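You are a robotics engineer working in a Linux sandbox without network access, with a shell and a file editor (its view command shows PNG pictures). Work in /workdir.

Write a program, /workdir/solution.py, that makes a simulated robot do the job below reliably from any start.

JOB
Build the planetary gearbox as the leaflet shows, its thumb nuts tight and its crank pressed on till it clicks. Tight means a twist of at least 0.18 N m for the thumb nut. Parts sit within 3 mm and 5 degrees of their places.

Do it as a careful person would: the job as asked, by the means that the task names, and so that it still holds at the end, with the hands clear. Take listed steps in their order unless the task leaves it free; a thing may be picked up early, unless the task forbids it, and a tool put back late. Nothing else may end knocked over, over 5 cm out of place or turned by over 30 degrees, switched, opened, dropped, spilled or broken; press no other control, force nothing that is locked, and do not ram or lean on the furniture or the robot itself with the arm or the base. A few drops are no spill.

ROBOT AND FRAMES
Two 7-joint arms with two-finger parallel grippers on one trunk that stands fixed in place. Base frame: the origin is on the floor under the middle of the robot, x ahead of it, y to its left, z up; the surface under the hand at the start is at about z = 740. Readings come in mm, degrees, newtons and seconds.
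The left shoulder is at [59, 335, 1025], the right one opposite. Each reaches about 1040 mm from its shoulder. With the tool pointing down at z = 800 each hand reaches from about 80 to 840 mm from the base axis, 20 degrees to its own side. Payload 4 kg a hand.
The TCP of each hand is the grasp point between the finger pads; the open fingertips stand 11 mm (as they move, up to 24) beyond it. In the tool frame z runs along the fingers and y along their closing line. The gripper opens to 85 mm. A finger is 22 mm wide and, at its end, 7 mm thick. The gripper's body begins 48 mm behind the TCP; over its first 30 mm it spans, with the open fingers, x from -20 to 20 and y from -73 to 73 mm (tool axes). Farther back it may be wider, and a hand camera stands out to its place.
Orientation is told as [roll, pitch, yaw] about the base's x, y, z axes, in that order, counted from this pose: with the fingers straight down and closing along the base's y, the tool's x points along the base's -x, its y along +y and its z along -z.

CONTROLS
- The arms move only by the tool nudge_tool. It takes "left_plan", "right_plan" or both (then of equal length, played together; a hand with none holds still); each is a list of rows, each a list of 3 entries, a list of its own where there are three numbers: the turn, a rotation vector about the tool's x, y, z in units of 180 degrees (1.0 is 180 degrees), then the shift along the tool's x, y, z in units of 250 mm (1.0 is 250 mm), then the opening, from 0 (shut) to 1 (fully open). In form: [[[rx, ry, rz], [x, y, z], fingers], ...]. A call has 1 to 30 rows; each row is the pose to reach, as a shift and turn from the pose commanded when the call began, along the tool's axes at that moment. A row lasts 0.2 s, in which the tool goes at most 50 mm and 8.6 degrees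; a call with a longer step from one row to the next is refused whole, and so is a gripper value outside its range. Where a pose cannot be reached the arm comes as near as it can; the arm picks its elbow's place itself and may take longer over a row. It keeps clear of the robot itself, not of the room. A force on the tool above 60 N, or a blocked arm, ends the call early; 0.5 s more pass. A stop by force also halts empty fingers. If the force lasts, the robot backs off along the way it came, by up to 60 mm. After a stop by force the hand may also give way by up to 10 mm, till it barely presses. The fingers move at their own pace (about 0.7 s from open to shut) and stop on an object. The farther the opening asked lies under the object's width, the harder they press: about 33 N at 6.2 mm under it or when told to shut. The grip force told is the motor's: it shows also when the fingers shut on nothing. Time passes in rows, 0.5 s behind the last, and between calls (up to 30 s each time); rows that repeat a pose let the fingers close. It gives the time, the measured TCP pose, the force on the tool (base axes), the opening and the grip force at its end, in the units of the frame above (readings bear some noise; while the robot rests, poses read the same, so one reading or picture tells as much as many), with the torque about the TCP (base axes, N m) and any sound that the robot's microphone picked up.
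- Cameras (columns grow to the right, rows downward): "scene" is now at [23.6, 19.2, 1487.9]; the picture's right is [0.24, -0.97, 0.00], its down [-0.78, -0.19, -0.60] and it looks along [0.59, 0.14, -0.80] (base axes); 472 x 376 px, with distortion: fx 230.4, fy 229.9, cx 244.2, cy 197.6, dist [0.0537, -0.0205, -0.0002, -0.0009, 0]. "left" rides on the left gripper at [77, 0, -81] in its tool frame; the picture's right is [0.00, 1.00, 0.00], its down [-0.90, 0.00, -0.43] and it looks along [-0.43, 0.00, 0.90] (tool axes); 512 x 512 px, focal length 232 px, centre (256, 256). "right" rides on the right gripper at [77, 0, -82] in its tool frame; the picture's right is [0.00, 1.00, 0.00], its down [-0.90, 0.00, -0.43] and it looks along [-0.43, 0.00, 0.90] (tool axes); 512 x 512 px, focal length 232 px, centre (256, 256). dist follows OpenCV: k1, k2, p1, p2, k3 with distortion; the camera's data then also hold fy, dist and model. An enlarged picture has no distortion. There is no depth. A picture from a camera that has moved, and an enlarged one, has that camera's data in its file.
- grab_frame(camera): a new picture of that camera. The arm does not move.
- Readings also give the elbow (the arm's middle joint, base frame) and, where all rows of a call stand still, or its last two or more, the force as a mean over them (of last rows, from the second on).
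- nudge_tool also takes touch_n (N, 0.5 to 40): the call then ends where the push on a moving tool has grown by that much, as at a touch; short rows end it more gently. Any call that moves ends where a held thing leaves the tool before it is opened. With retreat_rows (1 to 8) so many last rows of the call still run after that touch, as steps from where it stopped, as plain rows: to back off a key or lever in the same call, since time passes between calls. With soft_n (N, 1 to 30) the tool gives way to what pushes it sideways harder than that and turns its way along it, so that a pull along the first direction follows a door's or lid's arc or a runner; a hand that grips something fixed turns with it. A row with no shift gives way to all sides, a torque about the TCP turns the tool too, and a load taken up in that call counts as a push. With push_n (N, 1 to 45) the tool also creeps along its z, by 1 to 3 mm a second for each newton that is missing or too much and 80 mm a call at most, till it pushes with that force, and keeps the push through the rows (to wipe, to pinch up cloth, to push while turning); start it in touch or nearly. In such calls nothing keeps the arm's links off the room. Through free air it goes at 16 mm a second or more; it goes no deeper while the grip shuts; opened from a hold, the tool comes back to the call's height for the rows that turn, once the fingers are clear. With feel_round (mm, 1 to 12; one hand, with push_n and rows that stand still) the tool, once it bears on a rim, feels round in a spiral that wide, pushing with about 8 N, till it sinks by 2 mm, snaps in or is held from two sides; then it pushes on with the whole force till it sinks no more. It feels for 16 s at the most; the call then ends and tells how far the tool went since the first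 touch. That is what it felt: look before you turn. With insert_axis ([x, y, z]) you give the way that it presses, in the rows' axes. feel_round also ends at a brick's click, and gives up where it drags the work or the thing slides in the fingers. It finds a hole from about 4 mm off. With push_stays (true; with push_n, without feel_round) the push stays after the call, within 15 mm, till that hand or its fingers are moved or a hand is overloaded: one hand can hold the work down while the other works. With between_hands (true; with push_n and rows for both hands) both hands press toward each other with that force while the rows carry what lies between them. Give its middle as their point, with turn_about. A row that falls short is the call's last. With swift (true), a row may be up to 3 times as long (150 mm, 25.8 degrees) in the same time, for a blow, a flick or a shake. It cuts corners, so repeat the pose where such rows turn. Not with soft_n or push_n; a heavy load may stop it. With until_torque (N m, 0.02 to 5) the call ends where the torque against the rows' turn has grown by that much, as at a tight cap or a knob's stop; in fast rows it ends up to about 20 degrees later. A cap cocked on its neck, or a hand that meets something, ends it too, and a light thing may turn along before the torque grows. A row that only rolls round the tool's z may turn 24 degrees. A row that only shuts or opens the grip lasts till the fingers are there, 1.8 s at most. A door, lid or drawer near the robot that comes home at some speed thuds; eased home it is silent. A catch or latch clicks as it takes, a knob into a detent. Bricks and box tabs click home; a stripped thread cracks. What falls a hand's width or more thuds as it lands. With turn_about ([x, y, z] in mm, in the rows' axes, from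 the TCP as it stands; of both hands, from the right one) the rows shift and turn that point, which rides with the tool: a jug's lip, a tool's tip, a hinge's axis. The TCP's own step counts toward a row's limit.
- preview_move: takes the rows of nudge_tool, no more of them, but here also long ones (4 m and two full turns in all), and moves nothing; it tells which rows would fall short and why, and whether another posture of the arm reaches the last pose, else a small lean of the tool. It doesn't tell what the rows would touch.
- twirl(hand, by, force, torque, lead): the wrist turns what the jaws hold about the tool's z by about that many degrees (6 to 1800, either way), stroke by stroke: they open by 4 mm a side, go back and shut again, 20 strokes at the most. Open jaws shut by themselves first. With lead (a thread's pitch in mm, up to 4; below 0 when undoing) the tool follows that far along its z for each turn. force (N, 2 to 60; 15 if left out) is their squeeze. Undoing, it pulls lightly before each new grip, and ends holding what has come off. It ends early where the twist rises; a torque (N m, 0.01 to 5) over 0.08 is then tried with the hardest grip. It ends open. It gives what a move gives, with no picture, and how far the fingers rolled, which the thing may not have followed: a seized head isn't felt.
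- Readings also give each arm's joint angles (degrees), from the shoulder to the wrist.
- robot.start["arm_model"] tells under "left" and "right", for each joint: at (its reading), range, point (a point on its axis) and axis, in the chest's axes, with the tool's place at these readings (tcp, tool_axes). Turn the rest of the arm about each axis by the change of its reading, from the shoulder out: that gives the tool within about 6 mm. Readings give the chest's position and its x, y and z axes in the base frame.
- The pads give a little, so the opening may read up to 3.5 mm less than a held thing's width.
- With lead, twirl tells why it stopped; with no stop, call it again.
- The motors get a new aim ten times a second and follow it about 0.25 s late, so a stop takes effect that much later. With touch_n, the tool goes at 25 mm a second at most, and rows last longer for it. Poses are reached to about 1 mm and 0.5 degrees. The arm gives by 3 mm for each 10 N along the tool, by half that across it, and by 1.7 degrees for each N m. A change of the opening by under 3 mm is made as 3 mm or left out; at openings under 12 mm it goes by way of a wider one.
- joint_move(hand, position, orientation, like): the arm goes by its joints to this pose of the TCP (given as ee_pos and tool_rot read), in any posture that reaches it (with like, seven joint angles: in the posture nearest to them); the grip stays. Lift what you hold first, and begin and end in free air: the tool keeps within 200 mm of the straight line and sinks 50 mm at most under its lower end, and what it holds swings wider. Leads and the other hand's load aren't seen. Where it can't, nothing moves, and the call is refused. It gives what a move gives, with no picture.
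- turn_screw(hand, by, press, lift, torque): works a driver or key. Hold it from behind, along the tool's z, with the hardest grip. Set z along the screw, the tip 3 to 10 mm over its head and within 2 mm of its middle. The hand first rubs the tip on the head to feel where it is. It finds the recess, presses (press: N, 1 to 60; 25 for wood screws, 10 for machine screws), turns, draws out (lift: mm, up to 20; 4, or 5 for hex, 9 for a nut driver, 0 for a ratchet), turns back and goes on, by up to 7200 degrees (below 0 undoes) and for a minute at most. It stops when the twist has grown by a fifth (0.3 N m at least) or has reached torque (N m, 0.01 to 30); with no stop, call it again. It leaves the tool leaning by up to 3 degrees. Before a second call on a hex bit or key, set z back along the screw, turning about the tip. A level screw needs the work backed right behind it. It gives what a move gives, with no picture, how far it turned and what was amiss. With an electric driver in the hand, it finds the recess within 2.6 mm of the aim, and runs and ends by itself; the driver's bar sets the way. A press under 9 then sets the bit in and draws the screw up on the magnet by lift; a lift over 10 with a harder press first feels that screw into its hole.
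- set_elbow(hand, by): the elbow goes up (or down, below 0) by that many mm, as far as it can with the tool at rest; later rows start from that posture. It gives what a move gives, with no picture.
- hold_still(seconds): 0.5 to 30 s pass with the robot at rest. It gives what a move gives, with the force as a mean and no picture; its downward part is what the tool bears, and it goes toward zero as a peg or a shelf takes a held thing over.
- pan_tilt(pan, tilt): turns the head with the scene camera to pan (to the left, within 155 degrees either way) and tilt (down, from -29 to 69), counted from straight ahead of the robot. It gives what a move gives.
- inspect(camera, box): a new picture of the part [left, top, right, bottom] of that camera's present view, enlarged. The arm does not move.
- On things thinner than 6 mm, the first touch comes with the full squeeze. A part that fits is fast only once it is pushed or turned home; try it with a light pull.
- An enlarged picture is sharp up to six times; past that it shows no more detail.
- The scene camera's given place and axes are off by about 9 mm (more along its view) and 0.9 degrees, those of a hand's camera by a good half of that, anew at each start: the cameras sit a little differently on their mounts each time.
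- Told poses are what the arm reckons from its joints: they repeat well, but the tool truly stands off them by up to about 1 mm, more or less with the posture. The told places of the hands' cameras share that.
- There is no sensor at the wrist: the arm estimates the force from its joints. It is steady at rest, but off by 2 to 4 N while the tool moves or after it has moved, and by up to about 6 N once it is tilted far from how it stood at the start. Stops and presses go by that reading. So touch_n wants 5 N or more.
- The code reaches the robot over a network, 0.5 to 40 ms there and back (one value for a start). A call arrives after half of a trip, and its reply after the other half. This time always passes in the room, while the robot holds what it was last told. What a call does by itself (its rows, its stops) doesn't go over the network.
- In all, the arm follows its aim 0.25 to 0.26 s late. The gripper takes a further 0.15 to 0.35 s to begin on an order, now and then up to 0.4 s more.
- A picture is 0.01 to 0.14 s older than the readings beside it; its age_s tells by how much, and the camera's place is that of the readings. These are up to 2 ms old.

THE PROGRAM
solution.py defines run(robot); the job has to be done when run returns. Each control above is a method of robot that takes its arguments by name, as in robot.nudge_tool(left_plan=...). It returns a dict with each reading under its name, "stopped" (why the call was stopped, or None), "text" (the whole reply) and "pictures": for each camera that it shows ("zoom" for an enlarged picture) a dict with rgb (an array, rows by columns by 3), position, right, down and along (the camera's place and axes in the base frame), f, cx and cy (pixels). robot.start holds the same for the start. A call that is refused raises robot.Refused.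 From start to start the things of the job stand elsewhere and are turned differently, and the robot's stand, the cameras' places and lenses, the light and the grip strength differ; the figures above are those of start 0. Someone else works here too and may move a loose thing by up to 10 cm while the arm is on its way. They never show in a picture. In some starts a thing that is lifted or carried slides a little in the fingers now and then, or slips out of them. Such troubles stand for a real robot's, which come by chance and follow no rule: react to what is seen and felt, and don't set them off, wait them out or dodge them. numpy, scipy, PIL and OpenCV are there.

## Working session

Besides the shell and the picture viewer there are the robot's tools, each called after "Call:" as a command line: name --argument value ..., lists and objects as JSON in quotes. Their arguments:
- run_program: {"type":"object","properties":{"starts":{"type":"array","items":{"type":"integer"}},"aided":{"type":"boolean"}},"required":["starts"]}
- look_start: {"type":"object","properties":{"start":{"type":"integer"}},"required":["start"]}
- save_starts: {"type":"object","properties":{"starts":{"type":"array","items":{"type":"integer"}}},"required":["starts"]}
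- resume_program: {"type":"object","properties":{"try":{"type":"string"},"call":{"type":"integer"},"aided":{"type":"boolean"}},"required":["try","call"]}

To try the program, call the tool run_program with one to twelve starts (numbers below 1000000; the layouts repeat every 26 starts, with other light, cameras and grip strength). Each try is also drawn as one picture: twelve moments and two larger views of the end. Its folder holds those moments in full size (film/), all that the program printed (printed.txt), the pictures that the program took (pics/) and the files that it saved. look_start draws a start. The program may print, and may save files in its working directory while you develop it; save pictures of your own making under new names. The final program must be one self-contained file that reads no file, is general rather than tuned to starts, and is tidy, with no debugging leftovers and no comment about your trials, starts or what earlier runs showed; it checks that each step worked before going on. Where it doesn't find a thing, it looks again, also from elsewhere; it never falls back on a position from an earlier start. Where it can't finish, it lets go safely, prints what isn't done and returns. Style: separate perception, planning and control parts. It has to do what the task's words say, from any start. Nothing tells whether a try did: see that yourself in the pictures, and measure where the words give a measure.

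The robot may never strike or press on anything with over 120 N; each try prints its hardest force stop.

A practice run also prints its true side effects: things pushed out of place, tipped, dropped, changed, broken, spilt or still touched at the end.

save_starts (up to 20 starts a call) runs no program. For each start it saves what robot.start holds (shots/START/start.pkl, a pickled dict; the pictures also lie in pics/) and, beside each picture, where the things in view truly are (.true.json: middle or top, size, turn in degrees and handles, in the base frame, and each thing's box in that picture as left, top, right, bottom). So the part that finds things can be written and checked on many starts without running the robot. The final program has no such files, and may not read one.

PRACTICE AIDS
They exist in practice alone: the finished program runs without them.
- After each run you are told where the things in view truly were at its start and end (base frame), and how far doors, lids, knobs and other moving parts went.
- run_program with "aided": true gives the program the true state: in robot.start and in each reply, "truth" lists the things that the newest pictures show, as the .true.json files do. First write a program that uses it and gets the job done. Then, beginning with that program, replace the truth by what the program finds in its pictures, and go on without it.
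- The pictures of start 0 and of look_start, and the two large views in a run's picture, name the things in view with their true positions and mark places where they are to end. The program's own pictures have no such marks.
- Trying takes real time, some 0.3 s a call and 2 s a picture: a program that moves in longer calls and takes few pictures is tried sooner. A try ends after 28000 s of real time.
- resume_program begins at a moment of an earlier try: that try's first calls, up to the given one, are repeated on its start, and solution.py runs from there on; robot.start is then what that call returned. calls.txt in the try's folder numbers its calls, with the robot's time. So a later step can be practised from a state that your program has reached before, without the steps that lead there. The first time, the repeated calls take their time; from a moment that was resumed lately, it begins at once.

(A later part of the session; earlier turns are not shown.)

```bash
cd /workdir && cat src/h_job.py
```

```text
# ======================================================================================
# Control: getting about, looking, taking and setting down
# ======================================================================================

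STATIONS = ((420, -210), (720, -210), (570, -50), (400, 130), (570, 130), (740, 130), (570, 290), (720, 450), (420, 450))
FURTHER_STATIONS = ((350, -60), (570, -340), (820, -100), (790, 290), (570, 570), (350, 300))
LOOK_HEIGHTS = (370.0, 330.0, 430.0)
STAGING = np.array([410.0, 60.0])


class Unfinished(Exception):
    """The job cannot go on."""


class Hands:
    """Both arms at the bench."""

    def __init__(self, robot):
        self.left, self.right = self.arms = Arm(robot, "left"), Arm(robot, "right")
        self.bench = Bench()
        self.working = self.left

    # ---- getting about ----

    def rise(self, arm):
        """Lifts a hand to cruising height."""
        if arm.lowest < CRUISE_Z - 5:
            arm.go(arm.pose.raised(CRUISE_Z - arm.lowest))
            self.check_hold(arm)

    def travel(self, arm, goal):
        """Takes a hand to a goal at cruising height, with the other arm out of the way."""
        if arm is not self.working:
            self.travel(self.working, self.working.rest)
            self.working = arm
        if arm.is_at(goal, 0.1, 0.1):
            return
        self.rise(arm)
        if arm.is_contorted and not arm.load and goal is not arm.rest:
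            self.unwind(arm)
        for _ in range(2):
            way = [arm.pose, *plan_route(self.bench, arm, goal)]
            stopped = arm.follow(way[1:])
            self.check_hold(arm)
            passed = int(np.argmin([math.dist(pose.p, arm.pose.p) + angle_between(pose.R, arm.pose.R) for pose in way]))
            if not stopped and arm.is_at(goal, 40, 8):
                stopped = arm.go(goal)
            if not stopped and arm.is_at(goal):
                return self.check_hold(arm)
            arm.move(*way[passed::-1])
            self.check_hold(arm)
            if stopped:
                raise Setback(f"the {arm.side} arm was stopped on its way: {stopped}")
            self.unwind(arm)
        arm.missed.append(goal)
        raise Setback(f"the {arm.side} arm fell short of its goal")

    def gets_to(self, arm, view):
        """Takes an empty hand, wide open, to a place from which to look; False if it doesn't get there."""
        try:
            self.rise(arm)
            arm.opening = arm.FULL_OPENING
            self.travel(arm, view)
        except Setback as setback:
            print(setback)
            return False
        return True

    def nearer_first(self, point):
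        return sorted(self.arms, key=lambda arm: level_distance(point, arm.shoulder))

    def unwind(self, arm):
        """Takes an arm to its place of rest, where its joints can go back to their usual posture."""
        arm.move(arm.pose.raised(max(arm.rest.p[2] - arm.pose.p[2], 0)))
        arm.follow(plan_route(self.bench, arm, arm.rest))
        arm.take_usual_posture()
        self.check_hold(arm)

    def check_hold(self, arm):
        if arm.load and arm.width < arm.held_width - 4:
            load, arm.load = arm.load, None
            raise Setback(f"the {load.kind.name} slipped out of the fingers", arm.pose.p)

    # ---- looking ----

    def look_over(self, spots, height=LOOK_HEIGHTS[0]):
        """Wide pictures from above the spots, each by the arm that is nearer."""
        views = []
        for spot in spots:
            point = np.array([spot[0], spot[1], TABLE_Z])
            for arm in self.nearer_first(point):
                tool = plan_view(self.bench, arm, point, height)
                if tool and self.gets_to(arm, tool):
                    views.append(arm.overview(point))
                    break
        return views

    def calibrate(self, arm):
        """Finds where the camera sits on the hand, by seeing one part from many sides; True if that worked."""
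        for thing, tools in itertools.islice(plan_calibration(self.bench, arm), 6):
            sightings = []
            for tool in tools:
                if self.gets_to(arm, tool):
                    sightings.append((arm.pose, sight_top(thing, arm.picture_of(thing.points, CAMERA_DOUBT))))
            sightings = [(tool, seen) for tool, seen in sightings if seen is not None]
            if len(sightings) >= 6:
                mount, miss = calibrate_mount(arm, sightings, TABLE_Z + thing.kind.height)
                if miss < 0.6:
                    arm.mount = mount
                    return True
        return False

    def survey(self):
        for arm in self.arms:
            arm.take_usual_posture()
        views = self.look_over(STATIONS)
        self.bench.take_in(views)
        for arm in self.arms:
            if not self.calibrate(arm):
                self.bench.take_in(self.look_over(STATIONS + FURTHER_STATIONS, LOOK_HEIGHTS[1]))
                if not self.calibrate(arm):
                    raise Unfinished(f"the {arm.side} camera could not be checked against a part")
        self.bench = Bench()
        self.bench.take_in(views)
        for spots, height in ((FURTHER_STATIONS, LOOK_HEIGHTS[0]), (STATIONS, LOOK_HEIGHTS[2])):
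            if self.bench.gearbox is None:
                self.bench.take_in(self.look_over(spots, height))
        if self.bench.gearbox is None:
            raise Unfinished("the base was not found")

    def locate(self, arm, thing):
        """Sees closely where a loose part is."""
        others = [other.solid for other in self.bench.everything if other is not thing
                  and level_distance(other.middle, thing.middle) < other.kind.radius + thing.kind.radius + 40]
        picture = arm.picture_of(thing.points, 8)
        pose, support = settle(thing.kind, thing.pose, picture, 6, 8 if thing.pose.lean < 10 else 16, others)
        other_way = turned_over(thing.kind, pose, picture, others)
        if other_way:
            thing.pose = other_way
            raise Setback(f"the {thing.kind.name} lies the other way round")
        if support < 0.48 and thing in self.bench.strays(thing.kind):
            pose, support = fit_pose(thing.kind.shape, pose, [picture], (1, 1, 1, 2, 2, 2), 1.5, others)
            support += 0.1
        if support < 0.48:
            self.bench.things.remove(thing)
            if support > 0.2 and self.look_for_stray(arm, thing.kind, thing):
                raise Setback(f"the {thing.kind.name} lies otherwise than it seemed")
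            raise Setback(f"the {thing.kind.name} is not where it was", thing.middle)
        thing.pose, thing.rating = pose, 1.0

    def look_for_stray(self, arm, kind, around):
        """Looks from several sides for a part that may lie any way round a thing or the gearbox; True if it is found."""
        bench, gearbox, seen = self.bench, self.bench.gearbox, []
        arm.opening = arm.FULL_OPENING
        for view in plan_close_views(bench, arm, around.middle, 45 + kind.radius):
            self.travel(arm, view)
            picture = arm.picture_of(around.points, 15 + 1.3 * kind.radius)
            if around is gearbox:
                gearbox.refit(picture, [])
            seen.append((picture, gearbox.pose))
        for picture, pose in seen:
            picture.tool = gearbox.pose @ pose.inverse() @ picture.tool
        known = [thing.solid for thing in bench.trusted
                 if thing is gearbox or level_distance(thing.middle, around.middle) < 220]
        search = seen and StraySearch(kind, [picture for picture, _ in seen], known)
        stray = search and search.find(around.middle, 0.85 * around.kind.radius + kind.radius)
        if stray:
            bench.things = [thing for thing in bench.things if not bench.same_place(thing, stray)] + [stray]
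        return bool(stray)

    def search_table(self, kind, height):
        """Looks the table over for missing parts of a kind, and then closely at whatever else is seen there."""
        bench, views = self.bench, []
        for spots in (STATIONS, FURTHER_STATIONS):
            if bench.lacks(kind):
                further = self.look_over(spots, height)
                bench.take_in(further)
                views += further
        tried = []
        for spot in bench.odd_spots(views):
            if bench.lacks(kind) and len(tried) < 5 and all(math.dist(spot, other) > 25 for other in tried):
                tried.append(spot)
                self.look_for_stray(self.nearer_first(spot)[0], kind, Thing(kind, Pose(spot)))

    def locate_load(self, arm, others=()):
        """Sees how the held part sits in the fingers; returns how far (mm) it has shifted there."""
        load = arm.load
        expected = arm.pose @ load.pose
        picture = arm.picture_of(expected.apply(load.kind.shape.points), 7)
        pose, support = fit_held(load.kind, expected, picture, others)
        if support < 0.45:
            raise Setback(f"the {load.kind.name} is not seen in the fingers")
        shift = np.linalg.norm(pose.apply(load.kind.shape.points) - expected.apply(load.kind.shape.points), axis=1).max()
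        load.pose = arm.pose.inverse() @ (with_hexagon_right(pose, picture) if load.kind is SUN else pose)
        return float(shift)

    def locate_gearbox(self, arm, others=()):
        gearbox = self.bench.gearbox
        picture = arm.picture_of(gearbox.points[gearbox.points[:, 2] > TABLE_Z + PLATE_TOP + 1], 20)
        if arm.load:
            others = [*others, (arm.load.kind.shape, arm.pose @ arm.load.pose)]
        if not gearbox.refit(picture, others):
            raise Setback("the gearbox is not where it was", gearbox.middle)

    # ---- handling ----

    def close_on(self, arm, thing, grasp):
        """Comes down from over a thing that was just seen, and pinches it."""
        tool = thing.pose @ grasp.tool
        if self.bench.room_for_hand([tool], grasp.opening, without=thing) < grasp.room_needed - 0.9:
            raise Setback(f"there is no room to take the {thing.kind.name} this way")
        if not arm.move(tool.raised(0.75 * (arm.pose.p[2] - tool.p[2])), tool.raised(6), step=10.0, touch_n=8):
            arm.feel_toward(tool)
        if not arm.is_at(tool, 2.5):
            raise Setback(f"the fingers met something at the {thing.kind.name}", thing.middle)
        arm.set_fingers(0.0)
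        if not -3.5 < arm.width - grasp.width < 2.5:
            arm.set_fingers(max(grasp.opening, arm.width + 6))
            raise Setback(f"the fingers missed the {thing.kind.name}", thing.middle)

    def take(self, arm, thing, grasp):
        self.rise(arm)
        arm.opening = grasp.opening
        hover = hover_for(thing.pose @ grasp.tool, thing.points[:, 2].min())
        self.travel(arm, hover)
        if arm.is_contorted:
            self.unwind(arm)
            self.travel(arm, hover)
        self.locate(arm, thing)
        self.close_on(arm, thing, grasp)
        held = arm.pose.inverse() @ thing.pose
        held.p[1] = grasp.tool.inverse().p[1]
        arm.load, arm.held_width = Thing(thing.kind, held), arm.width
        self.bench.things.remove(thing)
        self.rise(arm)

    def let_go(self, arm, opening):
        arm.load = None
        arm.set_fingers(opening)
        arm.go(hover_for(arm.pose, arm.lowest - 4))

    def set_down(self, arm, pose):
        """Puts the held part on the table."""
        load = arm.load
        self.travel(arm, hover_for(pose @ load.pose.inverse(), TABLE_Z))
        with contextlib.suppress(Setback):
            self.locate_load(arm)
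        tool = pose @ load.pose.inverse()
        if not arm.move(tool.raised(68), tool.raised(8), step=10.0, touch_n=8):
            arm.feel_toward(tool.raised(-3.5), 6)
        self.check_hold(arm)
        released = arm.pose @ load.pose
        if arm.lowest > TABLE_Z + 6:
            self.bench.obstacles.block(released.apply(load.kind.shape.points))
            raise Setback(f"something lies where the {load.kind.name} was to be set down", released.p)
        self.let_go(arm, arm.held_width + 12)
        middle = released.apply(load.kind.shape.middle)
        self.bench.things.append(Thing(load.kind, load.kind.resting(load.kind.at_rest(pose.R), middle)))

    def free_hand(self, arm):
        """Puts whatever a hand holds on a free spot, the way up that it is nearest to; failing that, down where it is."""
        for _ in range(3):
            if arm.load is None:
                return
            try:
                self.rise(arm)
                thing = Thing(arm.load.kind, arm.pose @ arm.load.pose)
                grasp = Grasp(arm.load.pose.inverse(), arm.held_width)
                pose = plan_setting_down(self.bench, arm, thing, grasp, thing.kind.at_rest(thing.pose.R), STAGING)
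                if pose:
                    self.set_down(arm, pose)
            except Setback as setback:
                print(setback)
        if arm.load:
            arm.feel_toward(arm.pose.raised(TABLE_Z - 3 - arm.lowest), 6)
            self.let_go(arm, arm.held_width + 7)

    def carry(self, thing, plan):
        """Follows a plan that moves a loose part; False if there is none."""
        if plan:
            arm, grasp, pose = plan
            self.take(arm, thing, grasp)
            self.set_down(arm, pose)
        return bool(plan)

    def fetch(self, thing):
        """Brings a part a step nearer to standing in easy reach, or clears the way to it; False if neither can be done."""
        bench, arms = self.bench, self.arms
        if thing.pose.lean > 10 and self.carry(thing, plan_righting(bench, arms, thing, STAGING)):
            return True
        if self.carry(thing, plan_fetching(bench, arms, thing, STAGING)):
            return True
        for other in parts_in_way(bench, arms, thing):
            if self.carry(other, plan_fetching(bench, arms, other, STAGING, away_from=thing)):
                return True
        return self.carry(thing, plan_fetching(bench, arms, thing, STAGING, snug=True))


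# ======================================================================================
# The job
# ======================================================================================

NUT_TORQUE, TIGHT_ENOUGH = 0.3, 0.22
SEATED = 2.2
ATTEMPTS = 9


class Builder(Hands):
    """Follows the leaflet. The left hand assembles; the right one fetches what lies on its side."""

    def bring_base_near(self):
        """Slides the base a little toward the left shoulder, if a post is at the end of the arm's reach."""
        arm, gearbox = self.left, self.bench.gearbox
        pull = plan_pull(self.bench, arm)
        if pull is None:
            return
        shift, in_way = pull
        for thing in in_way:
            if not self.fetch(thing):
                raise Setback(f"the {thing.kind.name} is in the base's way", thing.middle)
        grasps = (ranked_grasps(self.bench, arm, gearbox, grasps_of(gearbox, [grip])) for grip in BASE.grips)
        grasp = next((ranked[0][1] for ranked in grasps if ranked), None)
        if grasp is None:
            return
        arm.opening = grasp.opening
        self.travel(arm, hover_for(gearbox.pose @ grasp.tool, TABLE_Z + 20))
        self.locate_gearbox(arm)
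        self.close_on(arm, gearbox, grasp)
        before = arm.pose
        arm.move(before.shifted(shift), step=3.0, touch_n=25)
        self.let_go(arm, grasp.opening)
        gearbox.pose = gearbox.pose.shifted((arm.pose.p - before.p) * [1, 1, 0])
        self.bench.take_in(self.look_over([gearbox.middle]))

    def make_ready(self, step):
        """A part for the step, and a grasp with which the left hand can take it and seat it."""
        for _ in range(5):
            things = sorted(self.bench.loose(step.kind), key=lambda thing: level_distance(thing.middle, self.left.shoulder))
            things = self.bench.strays(step.kind) or [thing for thing in things if thing.rating > 0.45] or things
            if not things:
                raise Setback(f"no {step.kind.name} is in sight")
            for thing in things:
                grasp = plan_direct(self.bench, self.left, thing, step)
                if grasp:
                    return thing, grasp
            if not any(self.fetch(thing) for thing in things):
                if self.bench.strays(step.kind) and self.dig_out(things[0]):
                    raise Setback(f"parts were taken off again to get at the {step.kind.name}")
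                sides = [thing.middle + [0, side, 0] for thing in things for side in (0, 60, -60)]
                raise Setback(f"there is no way to take the {step.kind.name}", *sides)
        raise Setback(f"the {step.kind.name} could not be made ready")

    def dig_out(self, stray):
        """Takes parts off again, the last one first, till one that fell among them is fetched; False if it can't be."""
        gearbox = self.bench.gearbox
        for step in sorted(gearbox.fitted, key=LEAFLET.index, reverse=True):
            if step.kind is NUT:
                break
            part = Thing(step.kind, gearbox.pose @ gearbox.take_off(step))
            self.bench.things.append(part)
            if not self.fetch(part):
                break
            if self.fetch(stray):
                return True
        return False

    def see_hexagon(self):
        """Sees how the sun's hexagon is turned, while the hand is still empty."""
        arm, gearbox = self.left, self.bench.gearbox
        for view in plan_close_views(self.bench, arm, gearbox.pose.p):
            self.travel(arm, view)
            self.locate_gearbox(arm)
            sun = gearbox.pose @ gearbox.parts(SUN)[0].pose
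            angle, support = fit_hexagon(sun, arm.picture_of(sun.apply(SUN_HEXAGON.points), 10))
            if support > 0.45:
                gearbox.turn_parts(gearbox.parts(SUN), angle)
                return

    def aim(self, step, patient):
        """Brings the held part over its seat and looks at both; returns the tool pose that seats it."""
        arm, gearbox = self.left, self.bench.gearbox
        grasp = Grasp(arm.load.pose.inverse(), arm.held_width)
        pose, _ = best_seating(self.bench, arm, grasp, step, gearbox.seat_for(step))
        self.travel(arm, hover_for(pose @ grasp.tool, pose.p[2]))
        if self.locate_load(arm) > 2.5 and patient:
            raise Setback(f"the {step.kind.name} has slid in the fingers")
        self.locate_gearbox(arm)
        pose = nearest_like(step.kind, gearbox.seat_for(step), (arm.pose @ arm.load.pose).yaw)
        if step.kind is SUN:
            pose, _ = best_seating(self.bench, arm, Grasp(arm.load.pose.inverse(), arm.held_width), step, pose)
        return pose @ arm.load.pose.inverse()

    def lower(self, step, tool):
        """Lowers the held part along its pin, feeling its way; True once it is down."""
        arm = self.left
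        axis = (tool @ arm.load.pose).p
        arm.go(tool.raised(max(arm.pose.p[2] - tool.p[2], step.travel + 12)))
        arm.move(tool.raised(step.travel + 9), tool.raised(step.travel + 3.5), step=10.0, touch_n=8)
        for force, twist in ((8, 0), (11, 0), (11, 1), (11, -1), (14, 0)):
            self.check_hold(arm)
            turned = tool.turned(turn(UP, twist * step.wiggle), axis)
            arm.feel_toward(turned.raised(step.short - force / 2 + 2.5), force)
            self.check_hold(arm)
            above = arm.pose.p[2] - tool.p[2]
            if above > max(step.travel - 2, step.short + 1.6) and force > 8:
                arm.push(10, feel_round=3.5)
                above = arm.pose.p[2] - tool.p[2]
            if above < step.short + 1.6:
                self.check_hold(arm)
                return True
            if above < step.travel - 2:
                tool = tool.shifted((arm.pose.p - turned.p) * [1, 1, 0])
        return False

    def seat(self, step, patient):
        """Puts the held part on its seat, and sees that it is there before the fingers open."""
        arm, gearbox = self.left, self.bench.gearbox
        for _ in range(2):
            if self.lower(step, self.aim(step, patient)):
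                self.locate_load(arm, [gearbox.solid])
                self.locate_gearbox(arm)
                held, seat = arm.pose @ arm.load.pose, gearbox.seat_for(step)
                if held.p[2] - seat.p[2] < step.short + 3 and level_distance(held.p, seat.p) < 3:
                    return
            self.rise(arm)
        raise Setback(f"the {step.kind.name} does not go onto its seat", gearbox.middle)

    def turn_crank_home(self):
        """Turns the held crank, and the gears with it, to stand as the leaflet shows."""
        arm, gearbox = self.left, self.bench.gearbox
        crank = arm.pose @ arm.load.pose
        before = arm.pose
        goal = before.turned(turn(UP, wrap(gearbox.pose.yaw - crank.yaw)), crank.p)
        arm.follow(straight_way(arm, before, goal, turn_step=3.0), until_torque=0.6)
        gearbox.crank(rotation_vector(arm.pose.R @ before.R.T)[2])

    def grip_on_post(self, step):
        """Pinches a nut that is on its post already."""
        arm, gearbox = self.left, self.bench.gearbox
        nut = Thing(NUT, gearbox.seat_for(step))
        grasps = ranked_grasps(self.bench, arm, nut, grasps_of(nut, NUT.grips))
        if not grasps:
            raise Setback("there is no room for the fingers at the thumb nut", gearbox.middle)
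        grasp = grasps[0][1]
        arm.opening = grasp.opening
        self.travel(arm, hover_for(nut.pose @ grasp.tool, nut.pose.p[2]))
        self.locate_gearbox(arm)
        self.close_on(arm, Thing(NUT, gearbox.seat_for(step)), grasp)
        return grasp

    def tighten(self, step, grasp):
        """Runs the nut between the fingers down its post; True if the twist rose high enough."""
        arm, twist = self.left, 0.0
        arm.load = None
        height = (self.bench.gearbox.seat_for(step) @ grasp.tool).p[2]
        for _ in range(6):
            twist = arm.twirl(40 if twist else 1800, NUT_TORQUE)
            if twist >= TIGHT_ENOUGH:
                return True
            arm.go(arm.pose.raised(height - arm.pose.p[2]))
        return False

    def see_on_seat(self, step, views=()):
        """Looks, from several sides if need be, for a part on its pin; True if it is there.

        It then counts as fitted if it sits right or is on its thread, and as loose if it has to be seated anew.
        """
        arm, gearbox = self.left, self.bench.gearbox
        for view in [*views, *plan_close_views(self.bench, arm, gearbox.seat_for(step).p)]:
            self.travel(arm, view)
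            self.locate_gearbox(arm, [(step.kind.shape, gearbox.seat_for(step))])
            seat = gearbox.seat_for(step)
            picture = arm.picture_of(seat.apply(step.kind.shape.points), 14)
            seen, support = fit_on_pin(step.kind, seat, step.travel, picture, [gearbox.solid])
            if support > 0.55:
                out_of_mesh = step.kind is PLANET and abs(wrap(seen.yaw - seat.yaw, PLANET.period)) > 5
                above = seen.p[2] - seat.p[2]
                if step.kind is NUT and (above < 5 or seen.lean < 4):
                    gearbox.put(step, gearbox.pose.inverse() @ Pose.upright(seen.p, seen.yaw))
                elif above < SEATED and seen.lean < 4 and not out_of_mesh:
                    gearbox.put(step, gearbox.pose.inverse() @ Pose.upright(seat.p, seen.yaw))
                else:
                    self.bench.things.append(Thing(step.kind, seen))
                return True
        return False

    def check_planets(self):
        """Sees whether the planets still stand as the sun needs them; one that has turned counts as loose again."""
        gearbox = self.bench.gearbox
        for step in [step for step in gearbox.fitted if step.kind is PLANET]:
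            pose = gearbox.take_off(step)
            try:
                self.see_on_seat(step)
            finally:
                if step not in gearbox.fitted and not self.bench.strays(PLANET):
                    gearbox.put(step, pose)
            if step not in gearbox.fitted:
                return

    def press_crank(self):
        """Presses the crank's hub with the shut fingertips till it clicks."""
        arm, gearbox = self.left, self.bench.gearbox
        across_arm = [attitude(gearbox.pose.yaw + side) for side in (90, -90)]
        axes = min(across_arm, key=lambda axes: comfort(arm, Pose(gearbox.middle, axes)))
        home = UP * (CRANK_HOME + CRANK_CAP + fingertip(0))
        arm.opening = 0.0
        self.travel(arm, Pose(gearbox.pose.apply(home), axes).raised(35))
        self.locate_gearbox(arm)
        tool = Pose(gearbox.pose.apply(home), axes)
        arm.move(tool.raised(30), tool.raised(7), step=10.0, touch_n=8)
        arm.feel_toward(tool.raised(-2), 6)
        for force in (18, 26, 32, 38, 44):
            if not self.has_clicked and arm.is_at(tool, 5):
                arm.push(force)
        arm.go(tool.raised(30))
        if not self.has_clicked:
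            raise Setback("the crank did not click", gearbox.middle)

    @property
    def has_clicked(self):
        return any("snap" in sound or "click" in sound for sound in self.left.sounds)

    def place(self, step, patient):
        """Takes a part for the step and seats it; returns the grasp in which it is still held."""
        self.bring_base_near()
        if step.kind is CRANK:
            self.see_hexagon()
        thing, grasp = self.make_ready(step)
        self.take(self.left, thing, grasp)
        self.left.sounds.clear()
        self.seat(step, patient)
        if step.kind is CRANK:
            self.turn_crank_home()
        return grasp

    def fit(self, step, patient):
        """Does one step of the leaflet, and sees that it worked."""
        arm, gearbox = self.left, self.bench.gearbox
        if step in gearbox.fitted:
            grasp = self.grip_on_post(step)
            gearbox.take_off(step)
        else:
            grasp = self.place(step, patient)
        tight = step.kind is NUT and self.tighten(step, grasp)
        self.let_go(arm, max(grasp.release, arm.width))
        if not self.see_on_seat(step, [arm.pose]):
            raise Setback(f"the {step.kind.name} is not on its seat", gearbox.middle)
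        if step not in gearbox.fitted or gearbox.fitted[step].pose.p[2] > step.seat.p[2] + SEATED:
            raise Setback(f"the {step.kind.name} does not sit right")
        if tight:
            gearbox.tightened.add(step)
        elif step.kind is NUT:
            raise Setback("the thumb nut did not get tight")

    @property
    def step(self):
        """The first step that is not done; failing that, the last one."""
        return next((step for step in LEAFLET if not self.bench.gearbox.has_done(step)), LEAFLET[-1])

    def recover(self, setback, attempt):
        """Frees the hands, and looks again till the step's parts are known once more."""
        bench, step = self.bench, self.step
        for arm in self.arms:
            self.free_hand(arm)
        if setback.places:
            bench.take_in(self.look_over(setback.places))
        for stray in bench.strays(step.kind):
            bench.things.remove(stray)
        if bench.lacks(step.kind) and step not in bench.gearbox.fitted and not self.see_on_seat(step):
            self.look_for_stray(self.left, step.kind, bench.gearbox)
        self.search_table(step.kind, LOOK_HEIGHTS[attempt // 2 % 3])
        if self.step.kind is SUN and not bench.strays(SUN):
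            self.check_planets()

    def persist(self, action, done):
        """Tries an action again and again, recovering from each setback, till it is done."""
        setback = None
        for attempt in range(ATTEMPTS):
            try:
                if setback:
                    self.recover(setback, attempt)
                while not done():
                    action(attempt)
                return
            except Setback as trouble:
                setback = trouble
                print(f"{self.step.label}: {setback}")
        raise Unfinished(str(setback))

    def build(self):
        self.survey()
        for step in LEAFLET:
            self.persist(lambda attempt: self.fit(self.step, patient=attempt < 3),
                         lambda: self.bench.gearbox.has_done(step))
        self.persist(lambda attempt: self.press_crank(), lambda: self.has_clicked)

    def withdraw(self):
        for arm in self.arms:
            self.free_hand(arm)
        with contextlib.suppress(Setback):
            self.travel(self.working, self.working.rest)


def run(robot):
    builder = Builder(robot)
    try:
        builder.build()
        print("The gearbox is built.")
    except (Unfinished, Setback) as reason:
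        gearbox = builder.bench.gearbox
        missing = [step.label for step in LEAFLET if not (gearbox and gearbox.has_done(step))]
        print(f"Stopped, because {reason}. Not done: {', '.join(missing) or 'pressing the crank home'}.")
    finally:
        builder.withdraw()
```

```bash
cd /workdir && cat src/f_plan.py
```

```text
# ======================================================================================
# Planning: what lies where, what an arm can reach, grasps and routes
# ======================================================================================

UPPER_ARM, FOREARM = 420.7, 314.4
CRUISE_Z = TABLE_Z + 86.0
ROOM_ENOUGH = 7.0
EASY_REACH, LONGEST_PULL = 688.0, 42.0
TOPPLES = 35.0


def elbow_and_wrist(shoulder, tool):
    """Where the arm's joints are for a tool pose, with the elbow up."""
    wrist = tool.apply([0, 0, -WRIST_LENGTH])
    stretch = float(np.linalg.norm(wrist - shoulder))
    along = (wrist - shoulder) / stretch
    upward = UP - along * along[2]
    ahead = (UPPER_ARM ** 2 - FOREARM ** 2 + stretch ** 2) / (2 * stretch)
    above = math.sqrt(max(UPPER_ARM ** 2 - ahead ** 2, 0))
    return shoulder + along * ahead + upward / np.linalg.norm(upward) * above, wrist


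def wrist_state(shoulder, tool):
    """The wrist's distance from the shoulder, its bend, and its roll from mid-range."""
    elbow, wrist = elbow_and_wrist(shoulder, tool)
    forearm = (wrist - elbow) @ tool.R
    return math.dist(wrist, shoulder), math.degrees(math.atan2(math.hypot(*forearm[:2]), forearm[2])), bearing_of(forearm)


def reaches(arm, tool, slack=0.0):
    """Whether an arm reaches a pose with ease, and clear of the trunk and the other arm."""
    stretch, bend, roll = wrist_state(arm.shoulder, tool)
    elbow, wrist = elbow_and_wrist(arm.shoulder, tool)
    in_range = 290 - 2 * slack <= stretch <= 724 + slack and 15 - slack / 2 <= bend <= 110 + slack \
        and abs(roll) <= 152 + slack
    is_clear = math.hypot(*elbow[:2]) > 190 - 3 * slack and wrist[1] * np.sign(arm.shoulder[1]) > -170 - 5 * slack
    return in_range and is_clear \
        and not any(math.dist(tool.p, missed.p) < 40 and angle_between(tool.R, missed.R) < 25 for missed in arm.missed)


def can_follow(arm, way):
    """Whether all of a way is in reach, with no flip of the wrist."""
    rolls = [wrist_state(arm.shoulder, pose)[2] for pose in way]
    return all(reaches(arm, pose, slack=8) for pose in way) and np.abs(np.diff(rolls)).max(initial=0) < 25


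def straight_way(arm, start, goal, step=44.0, turn_step=7.5):
    """Poses on the straight way to a goal, rolling the wrist through the middle of its range."""
    (facing, tilt), (end_facing, end_tilt) = split_attitude(start.R), split_attitude(goal.R)
    swing = wrap(end_facing - facing)
    roll = wrist_state(arm.shoulder, goal)[2] - wrist_state(arm.shoulder, start)[2]
    swing += 360 * round((roll - swing) / 360)
    count = math.ceil(max(np.linalg.norm(goal.p - start.p) / step, math.hypot(swing, *(end_tilt - tilt)) / turn_step, 1))
    return [Pose(start.p + share * (goal.p - start.p), attitude(facing + share * swing, tilt + share * (end_tilt - tilt)))
            for share in np.arange(1, count + 1) / count]


class Gearbox(Thing):
    """The base with the parts that are on it so far; their poses are in the base's frame."""

    def __init__(self, pose):
        self.fitted, self.tightened = {}, set()
        super().__init__(self.as_kind(), pose)

    def as_kind(self):
        members = [(BASE.shape, Pose())] + [thing.solid for thing in self.fitted.values()]
        return Kind("gearbox", Group(members), "grey", 360, BASE.grips)

    def put(self, step, pose):
        self.fitted[step] = Thing(step.kind, pose)
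        self.kind = self.as_kind()

    def has_done(self, step):
        return step in (self.tightened if step.kind is NUT else self.fitted)

    def take_off(self, step):
        pose = self.fitted.pop(step).pose
        self.kind = self.as_kind()
        return pose

    def turn_of(self, kind):
        """How far the carrier or the sun stands turned from how the leaflet shows it."""
        return next((wrap(thing.pose.yaw, kind.period) for thing in self.parts(kind)), 0.0)

    def seat_for(self, step):
        """Where a step's part belongs, as the carrier and the gears stand now."""
        seat, carrier = step.seat, self.turn_of(CARRIER)
        if step.kind in (BUSH, PLANET):
            seat = Pose.upright(turn(UP, carrier) @ seat.p, seat.yaw - 2 * carrier)
        elif step.kind is SUN:
            strays = [wrap(thing.pose.yaw - fitted.seat.yaw + 2 * carrier, PLANET.period)
                      for fitted, thing in self.fitted.items() if thing.kind is PLANET]
            seat = Pose.upright(seat.p, 4 * carrier - np.mean(strays))
        elif step.kind is CRANK:
            seat = Pose.upright(seat.p, 4 * carrier + wrap(self.turn_of(SUN) - 4 * carrier, SUN.period))
        return self.pose @ seat

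    def refit(self, picture, others):
        """Sees where the gearbox stands and how its carrier is turned; False if it isn't there."""
        shape = self.kind.shape
        for reach, turns, enough in ((4, 1.5, 0.52), (14, 7.5, 0.46)):
            shifts = shift_grid(reach, 0.6 + reach / 20)
            pose, _ = search_pose(shape, self.pose, picture, shifts, steps_within(turns, 1.5), others)
            pose, support = fit_pose(shape, pose, [picture], (2, 2, 1, 0.15, 0.15, 2), 1.2, others, about=UP * 40)
            if support > enough:
                self.pose = Pose.upright(pose.apply(UP * 40) - UP * 40, pose.yaw)
                turning = self.parts(CARRIER, BUSH, PLANET)
                if turning:
                    still = [(part.kind.shape, pose @ part.pose) for part in self.fitted.values() if part not in turning]
                    group, cover = Group(thing.solid for thing in turning), [(BASE.shape, pose), *still, *others]
                    self.turn_parts(turning, fit_carrier(group, pose, picture, cover))
                return True
        return False

    def parts(self, *kinds):
        return [thing for thing in self.fitted.values() if thing.kind in kinds]

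    def turn_parts(self, things, angle):
        """Notes that some parts have turned about the shaft."""
        for thing in things:
            thing.pose = Pose.upright((0, 0, 0), angle) @ thing.pose
        self.kind = self.as_kind()

    def crank(self, angle):
        """Notes that the sun has been turned; the planets roll round it in the ring."""
        for planet in self.parts(PLANET):
            planet.pose = planet.pose.turned(turn(UP, -0.75 * angle))
        self.turn_parts(self.parts(CARRIER, BUSH, PLANET), angle / 4)
        self.turn_parts(self.parts(SUN), angle)


class Bench:
    """All that is known of the table: loose parts, the gearbox and the obstacles."""

    def __init__(self):
        self.things, self.gearbox, self.obstacles = [], None, ObstacleMap()

    @property
    def everything(self):
        return self.things + [self.gearbox] * (self.gearbox is not None)

    def take_in(self, overviews):
        """Adds what the pictures show. Of two sightings of one place, the better one stands."""
        kinds = [self.gearbox.kind if kind is BASE and self.gearbox else kind for kind in KINDS]
        sightings = sorted((thing for view in overviews for thing in view.parts(kinds)), key=lambda thing: -thing.rating)
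        kept = []
        for thing in sightings:
            if not any(self.same_place(thing, other) for other in kept) \
                    and (thing.rating > 0.6 or not any(view.rules_out(thing) for view in overviews)):
                kept.append(thing)
        bases = [thing for thing in kept if thing.kind.colours == BASE.colours and thing.rating > 0.5]
        if bases:
            self.gearbox = self.gearbox or Gearbox(bases[0].pose)
            self.gearbox.pose = bases[0].pose
        loose = [thing for thing in kept if thing.kind.colours != BASE.colours and not self.is_on_base(thing.middle)]
        self.things = loose + [old for old in self.things if not any(self.same_place(old, thing) for thing in loose)
                               and not any(view.rules_out(old) for view in overviews)]
        for view in overviews:
            self.obstacles.carve(view, [thing.solid for thing in self.everything if thing.rating > 0.5])

    def odd_spots(self, overviews):
        """Where the pictures show something small that is not known; places that were bare before come first."""
        now = ObstacleMap()
        for view in overviews:
            now.carve(view, [thing.solid for thing in self.trusted])
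        covered, spots = now.seen & (now.free_from > 0), []
        for mask in (covered & (self.obstacles.free_from == 0), covered):
            labels, count = ndimage.label(ndimage.binary_opening(mask, np.ones((2, 2))))
            pieces = [now.cells[labels == label] for label in range(1, count + 1)]
            spots += sorted((np.r_[cells.mean(0), TABLE_Z] for cells in pieces if np.ptp(cells, axis=0).max() < 90),
                            key=lambda spot: level_distance(spot, self.gearbox.middle))
        return spots

    @staticmethod
    def same_place(first, second):
        return level_distance(first.middle, second.middle) < 0.6 * (first.kind.radius + second.kind.radius) \
            if first.kind is second.kind else level_distance(first.middle, second.middle) < 12

    def is_on_base(self, point):
        return self.gearbox is not None and BASE.shape.distance(self.gearbox.pose.local([[*point[:2], TABLE_Z + 5]]))[0] < 0

    def strays(self, kind):
        """The loose parts of a kind that lie on or against the gearbox."""
        shape, pose = self.gearbox.solid
        return [thing for thing in self.things if thing.kind is kind and shape.distance(pose.local(thing.points)).min() < 5]

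    def loose(self, kind):
        """The best seen parts of a kind, as many as are still to be fitted."""
        things = [thing for thing in self.things if thing.kind is kind]
        return sorted(things, key=lambda thing: -thing.rating)[:self.needed(kind)]

    @property
    def trusted(self):
        """The gearbox, and the loose parts that were seen well."""
        return [self.gearbox] + [thing for kind in KINDS for thing in self.loose(kind) if thing.rating > 0.5]

    def needed(self, kind):
        return sum(step.kind is kind and step not in self.gearbox.fitted for step in LEAFLET)

    def lacks(self, kind):
        return sum(thing.rating > 0.45 for thing in self.loose(kind)) < self.needed(kind)

    def holding_only(self, thing):
        """The bench as it would be with just one loose part on it."""
        bench = copy.copy(self)
        bench.things = [thing]
        return bench

    def room(self, points, without=None):
        """The distance from the points to all but the table top and one thing, up to what is enough."""
        room = min(self.obstacles.room(points) - 2, ROOM_ENOUGH)
        for thing in self.everything:
            shape = thing.kind.shape
            near = points[((points - thing.middle) ** 2).sum(1) < (shape.radius + ROOM_ENOUGH) ** 2]
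            if thing is not without and len(near):
                room = min(room, float(shape.distance(thing.pose.local(near)).min()))
        return room

    def room_for_hand(self, tools, opening, without=None):
        fingers, body = hand_points(round(opening))
        body = np.vstack([tool.apply(body) for tool in tools])
        points = np.vstack([body] + [tool.apply(fingers) for tool in tools])
        return min(self.room(points[points[:, 2] < TABLE_Z + ObstacleMap.CEILING], without), body[:, 2].min() - TABLE_Z - 6)


class Grasp:
    """The tool's pose in a part's frame, and the width between the fingers.

    A snug grasp opens the fingers no more than need be, and lets them brush past the things beside the part.
    """

    def __init__(self, tool, width, merit=0.0, snug=False):
        self.tool, self.width, self.merit = tool, width, merit
        self.opening, self.release, self.room_needed = width + (5 if snug else 12), width + 7, -1.5 if snug else 1.2


def closing_lines(grip, pose, spacing):
    """The lines, level or sloping a little, along which the fingers can close on a grip."""
    if grip.closing is None:
        first = 7.5 if abs(pose.R[2, 2]) > 0.985 else bearing_of(pose.R[2]) + 90
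        lines = [heading(first + angle) for angle in np.arange(0, 360, spacing)]
    else:
        lines = [grip.closing, -grip.closing]
    return [pose.R @ line for line in lines if abs(pose.R[2] @ line) < 0.6]


def fits_round(kind, tool, width, taken, set_down):
    """Whether the fingers keep off the rest of a part and off the table; the part may be let go from a little above it."""
    fingers = tool.apply(hand_points(round(width + 2))[0])
    at_first, at_last = ((fingers @ pose.R[2]).min() - (kind.shape.points @ pose.R[2]).min() for pose in (taken, set_down))
    return at_first > 1.3 and at_last > -4.2 and kind.shape.distance(fingers).min() > 0.3


def grasps_of(thing, grips, tilt=0.0, tumble=0.0, spacing=15.0, snug=False):
    """For each closing line the deepest grasp, or all that are snug. Deep, narrow and level grasps have more merit.

    The hand is tilted about that line, and may then tumble the part about it.
    """
    to_part, at_rest = thing.pose.inverse(), Pose(R=thing.kind.at_rest(thing.pose.R))
    for grip in grips:
        depths = (grip.depth, 2.5, 1) if snug else np.linspace(grip.depth, 2.2, 4)
        offsets = (0, -8, 8) if snug else steps_within(7.5, 2.5) if tilt else [0]
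        holds = sorted(itertools.product(depths, offsets), key=lambda hold: abs(hold[1]) / 3 - hold[0])
        for line in closing_lines(grip, thing.pose, spacing):
            along = turn(line, tilt) @ (line * line[2] - UP) / math.sqrt(1 - line[2] ** 2)
            axes = np.array([np.cross(line, along), line, along]).T
            set_down = thing.pose.turned(turn(line, tumble)) if tumble else at_rest
            for depth, offset in holds:
                pinch = [offset, 0, fingertip(grip.width) - depth]
                tool = to_part @ Pose(thing.pose.apply(grip.point) - axes @ pinch, axes)
                if fits_round(thing.kind, tool, grip.width, thing.pose, set_down):
                    yield Grasp(tool, grip.width, depth / 5 - grip.width / 50 - 6 * abs(line[2]), snug)
                    if not snug:
                        break


def hover_for(tool, lowest):
    """The pose over a tool pose at which a point now at the given height is at cruising height."""
    return tool.raised(max(CRUISE_Z - lowest, 25.0))


def room_to_come(bench, arm, grasp, pose, kind, opening, without=None):
    """The room that the hand has on its way down to a part in a pose; below zero if it is out of reach."""
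    tool = pose @ grasp.tool
    if not (reaches(arm, tool) and reaches(arm, hover_for(tool, pose.apply(kind.shape.points)[:, 2].min()))):
        return -math.inf
    return bench.room_for_hand([tool], opening, without)


def comfort(arm, tool):
    """A small penalty for a wrist that is rolled far."""
    return abs(wrist_state(arm.shoulder, tool)[2]) / 200


def like_poses(kind, pose):
    """The poses in which a part looks the same."""
    return [pose @ Pose.upright((0, 0, 0), angle) for angle in np.arange(0, 360, kind.period or 15)]


def nearest_like(kind, pose, yaw):
    """The pose in which a part looks the same and which is turned most nearly to a yaw."""
    return Pose.upright(pose.p, yaw + (wrap(pose.yaw - yaw, kind.period) if kind.period else 0))


def best_seating(bench, arm, grasp, step, seat):
    """Of the like poses on a seat, the one that leaves the hand most room; and that room."""
    ranked = []
    for pose in like_poses(step.kind, seat):
        tool = pose.raised(step.short) @ grasp.tool
        if reaches(arm, tool) and reaches(arm, hover_for(tool, pose.p[2] + step.short)):
            room = bench.room_for_hand([tool], grasp.release)
            ranked.append((room - comfort(arm, tool), room, pose))
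    _, room, pose = max(ranked, key=lambda entry: entry[0], default=(0, -math.inf, seat))
    return pose, room


def plan_direct(bench, arm, thing, step):
    """A grasp from straight above with which a standing part can be taken and seated, or None."""
    if thing.pose.lean > 10:
        return None
    kind, ranked, at_seat = thing.kind, [], {}
    for score, grasp in ranked_grasps(bench, arm, thing, grasps_of(thing, kind.grips)):
        alike = grasp if kind.outline_turns else round(bearing_of(grasp.tool.R[:, 1]) % (kind.period or 15))
        if alike not in at_seat:
            at_seat[alike] = best_seating(bench, arm, grasp, step, bench.gearbox.seat_for(step))[1]
        if at_seat[alike] > -5:
            ranked.append((score + 2 * at_seat[alike], grasp))
    return max(ranked, key=lambda entry: entry[0])[1] if ranked else None


def free_spots(bench, thing, near):
    """Spots of bare table with room for a part and the fingers, beginning near a point."""
    spots = [(x, y) for x in range(330, 660, 40) for y in range(-240, 560, 40)]
    reach = thing.kind.shape.radius + 32
    patch = np.c_[np.vstack([circle(r, count=24) for r in np.linspace(4, reach, 6)]), np.full(144, TABLE_Z + 5)]
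    for spot in sorted(spots, key=lambda spot: level_distance(spot, near)):
        points = patch + [*spot, 0]
        if bench.obstacles.is_bare(points) and bench.room(points, without=thing) > 5:
            yield spot


def plan_setting_down(bench, arm, thing, grasp, axes, near, will_do=lambda pose: True):
    """A free pose with these axes, turned any way about the vertical, that the hand can bring a part to; or None."""
    def cost(pose):
        _, bend, roll = wrist_state(arm.shoulder, pose @ grasp.tool)
        return level_distance(pose.p, near) / 200 + (roll / 130) ** 4 + (bend / 90) ** 4

    spots = list(itertools.islice(free_spots(bench, thing, near), 60))
    turned = [thing.kind.resting(turn(UP, yaw) @ axes, (0, 0)) for yaw in range(0, 360, 30)]
    for pose in sorted((pose.shifted([*spot, 0]) for spot in spots for pose in turned), key=cost):
        if room_to_come(bench, arm, grasp, pose, thing.kind, grasp.opening, without=thing) > 5 and will_do(pose):
            return pose
    return None


def ranked_grasps(bench, arm, thing, grasps):
    """The grasps for which there is room, each with its score; the best come first."""
    scores = []
    for grasp in grasps:
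        room = room_to_come(bench, arm, grasp, thing.pose, thing.kind, grasp.opening, without=thing)
        if room >= grasp.room_needed:
            scores.append((room + grasp.merit - comfort(arm, thing.pose @ grasp.tool), grasp))
    return sorted(scores, key=lambda entry: -entry[0])


def righting_grasps(thing):
    """Grasps that turn a lying part up to stand, or an upturned one onto its side, each with the axes that it then has.

    The hand can do little more than a quarter turn; from there a part drops onto its foot by itself.
    """
    lean, grips, found = thing.pose.lean, thing.kind.grips + thing.kind.spare_grips, {}
    turn_by = min(lean, 95) if lean < 165 else 180 - abs(next(iter(thing.kind.tumbles), 90))
    for share, sign in itertools.product((0.5, 0.42, 0.58), (1, -1)):
        for grasp in grasps_of(thing, grips, -sign * share * turn_by, sign * turn_by, spacing=30):
            axes = turn((thing.pose @ grasp.tool).R[:, 1], sign * turn_by) @ thing.pose.R
            if abs(Pose(R=axes).lean - (lean - turn_by)) < 12:
                found[grasp] = upright_axes(axes) if Pose(R=axes).lean < 10 else axes
    return found


def handiness(bench, arms, kind, axes):
    """The test of whether a part that lies as the axes tell, turned any way, is handy in a pose.

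    A lying part is handy if an arm can right it, a standing one if the first arm reaches it from straight above.
    The crank has but one way to sit, so the wrist has to be free to take it from either side.
    """
    thing = Thing(kind, Pose(R=axes))
    if thing.pose.lean > TOPPLES:
        grasps = righting_grasps(thing)
        return lambda pose: any(room_to_come(bench, arm, grasp, pose, kind, grasp.opening) > 3
                                for arm in arms for grasp in grasps)
    grasps = list(grasps_of(thing, CRANK.grips)) if kind is CRANK else []
    return lambda pose: level_distance(pose.apply(kind.shape.middle), arms[0].shoulder) + kind.radius < EASY_REACH \
        and all(comfort(arms[0], pose @ grasp.tool) < 0.68 for grasp in grasps)


def plan_righting(bench, arms, thing, near):
    """An arm, a grasp and a free pose that bring a lying part nearer to standing; or None."""
    grasps = righting_grasps(thing)
    for arm in arms:
        for _, grasp in ranked_grasps(bench, arm, thing, grasps)[:5]:
            axes = grasps[grasp]
            pose = plan_setting_down(bench, arm, thing, grasp, axes, near, handiness(bench, arms, thing.kind, axes))
            if pose:
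                return arm, grasp, pose
    return None


def fetching_grasps(bench, arms, thing, snug=False):
    """Arms with grasps that lift a part as it lies, the best first; the hand is tilted no more than need be."""
    options, grips = [], thing.kind.grips + thing.kind.spare_grips
    tilts = ((0, 15), (24, 15)) if snug else ((0, 15), (12, 15), (24, 7.5), (33, 3.75), (39, 3.75), (45, 3.75))
    for tilt, spacing in tilts:
        grasps = [grasp for sign in {tilt, -tilt} for grasp in grasps_of(thing, grips, sign, spacing=spacing, snug=snug)]
        for arm in arms:
            options += [(room - tilt / 12, arm, grasp) for room, grasp in ranked_grasps(bench, arm, thing, grasps)[:4]]
        if options and max(option[0] for option in options) > ROOM_ENOUGH - 2 - tilt / 12:
            break
    return [(arm, grasp) for _, arm, grasp in sorted(options, key=lambda option: -option[0])]


def plan_fetching(bench, arms, thing, near, away_from=None, snug=False):
    """An arm, a grasp and a free pose that bring a part, as it lies, to where it is handy; or None."""
    axes = thing.kind.at_rest(thing.pose.R)
    is_handy = handiness(bench, arms, thing.kind, axes)

    def will_do(pose):
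        return (away_from is None or level_distance(pose.p, away_from.middle) > 110) and is_handy(pose)

    for arm, grasp in fetching_grasps(bench, arms, thing, snug)[:8]:
        pose = plan_setting_down(bench, arm, thing, grasp, axes, near, will_do)
        if pose:
            return arm, grasp, pose
    return None


def parts_in_way(bench, arms, thing):
    """The loose parts that keep the hands from a part."""
    for arm, grasp in fetching_grasps(bench.holding_only(thing), arms, thing)[:3]:
        for other in bench.things:
            room = room_to_come(bench.holding_only(other), arm, grasp, thing.pose, thing.kind, grasp.opening)
            if other is not thing and room < grasp.room_needed:
                yield other


def plan_pull(bench, arm):
    """A short slide of the base that brings its posts into easy reach, and the parts in its way; or None if they are."""
    base = bench.gearbox.pose
    excess = max(level_distance(base.apply([*at, 0]), arm.shoulder) for at in around(POST_CIRCLE, POST_ANGLES)) - EASY_REACH
    if excess < 12:
        return None
    options = []
    for swing in (0, -15, 15, -30, 30):
        length = min(excess / math.cos(math.radians(swing)), LONGEST_PULL)
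        shift = heading(bearing_of(arm.shoulder - base.p) + swing) * length
        passed = [base.shifted(shift * share) for share in (0.5, 1)]
        in_way = [thing for thing in bench.things
                  if min(BASE.shape.distance(pose.local(thing.points)).min() for pose in passed) < 8]
        options.append((shift, in_way))
    return min(options, key=lambda option: len(option[1]))


def plan_route(bench, arm, goal):
    """Poses that lead to a goal over or round all that is known. A loaded hand goes gently."""
    def drawn_in(pose, back, rise, sideways):
        inward = (arm.shoulder - pose.p) * [1, sideways, 0]
        spare = max(level_distance(pose.p, arm.shoulder) - 380, 0)
        return pose.shifted(inward / np.linalg.norm(inward) * min(back, spare) + UP * rise)

    def straightened(pose):
        roll, roll_facing_ahead = (wrist_state(arm.shoulder, tool)[2] for tool in (pose, Pose(pose.p, attitude(0))))
        return Pose(pose.p, attitude(roll - roll_facing_ahead))

    def candidates():
        yield []
        for detour in ((30, 45, 1), (120, 45, 1), (120, 45, 0), (220, 90, 1), (220, 90, 0)):
            first, last = drawn_in(arm.pose, *detour), drawn_in(goal, *detour)
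            yield [first, last]
            if min(first.lean, last.lean) < 170:
                yield [first, straightened(first), straightened(last), last]
                yield [first, straightened(Pose((first.p + last.p) / 2, first.R)), last]

    best, step = None, 18.0 if arm.load else 44.0
    for stops in candidates():
        stops = [arm.pose, *stops, goal]
        way = [pose for start, end in zip(stops, stops[1:]) for pose in straight_way(arm, start, end, step)]
        room = bench.room_for_hand(way, arm.opening)
        if arm.load:
            room = min(room, bench.room(np.vstack([pose.apply(arm.load.points[::7]) for pose in way])))
        merit = room - 4 * (not can_follow(arm, way))
        if merit > 4:
            return way
        if best is None or merit > best[0] + 0.5:
            best = merit, way
    return best[1]


def camera_over(arm, point, axes, height, offset=(0.0, 0.0)):
    """The tool pose that holds the camera at a height over a point, offset along the tool's x and y."""
    return Pose(np.asarray(point, float) + UP * height + axes[:, :2] @ offset * [1, 1, 0] - axes @ arm.mount.p, axes)


def plan_view(bench, arm, point, height):
    """A pose from which the camera sees a point from above, or None."""
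    outward = bearing_of(point - arm.shoulder)
    for tilt, back in ((15, 0), (5, 0), (25, 0), (25, 70), (40, 40), (40, 130), (45, 220)):
        for facing in (0.0, outward):
            tool = camera_over(arm, point, attitude(facing, tilt_toward(facing, tilt)), height, (-back, 0))
            if reaches(arm, tool) and bench.room_for_hand([tool], arm.FULL_OPENING) > 5:
                return tool
    return None


def plan_close_views(bench, arm, point, height=40.0):
    """Poses from which an empty hand sees a point from three sides; it is tilted only where it has to reach far."""
    outward, views = bearing_of(point - arm.shoulder), []
    for tilt in (0, 20, 35):
        back = heading(outward) * math.tan(math.radians(tilt)) * (CRUISE_Z + height - TABLE_Z)
        tools = [Pose([*point[:2], CRUISE_Z + height] - back, attitude(outward + swing, tilt_toward(outward, tilt)))
                 for swing in (0, 110, -110)]
        views = [tool for tool in tools if reaches(arm, tool) and bench.room_for_hand([tool], arm.opening) > 5]
        if len(views) > 1:
            break
    return views


def plan_calibration(bench, arm):
    """Standing parts, each with poses from which to see it from many sides; round parts and wide swings come first."""
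    views = ((0, 200, 0, 0), (0, 190, 130, 0), (0, 320, 10, 110), (-115, 200, 20, -70), (-115, 190, 120, 0),
             (115, 200, 20, 70), (115, 190, 120, 0))
    order = (BEARING, PLANET, BUSH, SPACER, NUT, SUN, CARRIER, BRIDGE, RING)
    standing = [thing for thing in bench.things if thing.kind in order and thing.pose.lean < 5 and thing.rating > 0.45]

    def cost(option):
        thing, share = option
        return 60 * order.index(thing.kind) + level_distance(thing.middle, arm.shoulder) - 700 * share

    for thing, share in sorted(itertools.product(standing, (1.0, 0.7)), key=cost):
        outward = bearing_of(thing.middle - arm.shoulder)
        tools = [camera_over(arm, thing.pose.p, attitude(outward + share * swing), height, np.multiply(offset, share))
                 for swing, height, *offset in views]
        if all(reaches(arm, tool) for tool in tools) and bench.room_for_hand(tools, arm.FULL_OPENING) > 5:
            yield thing, tools
```

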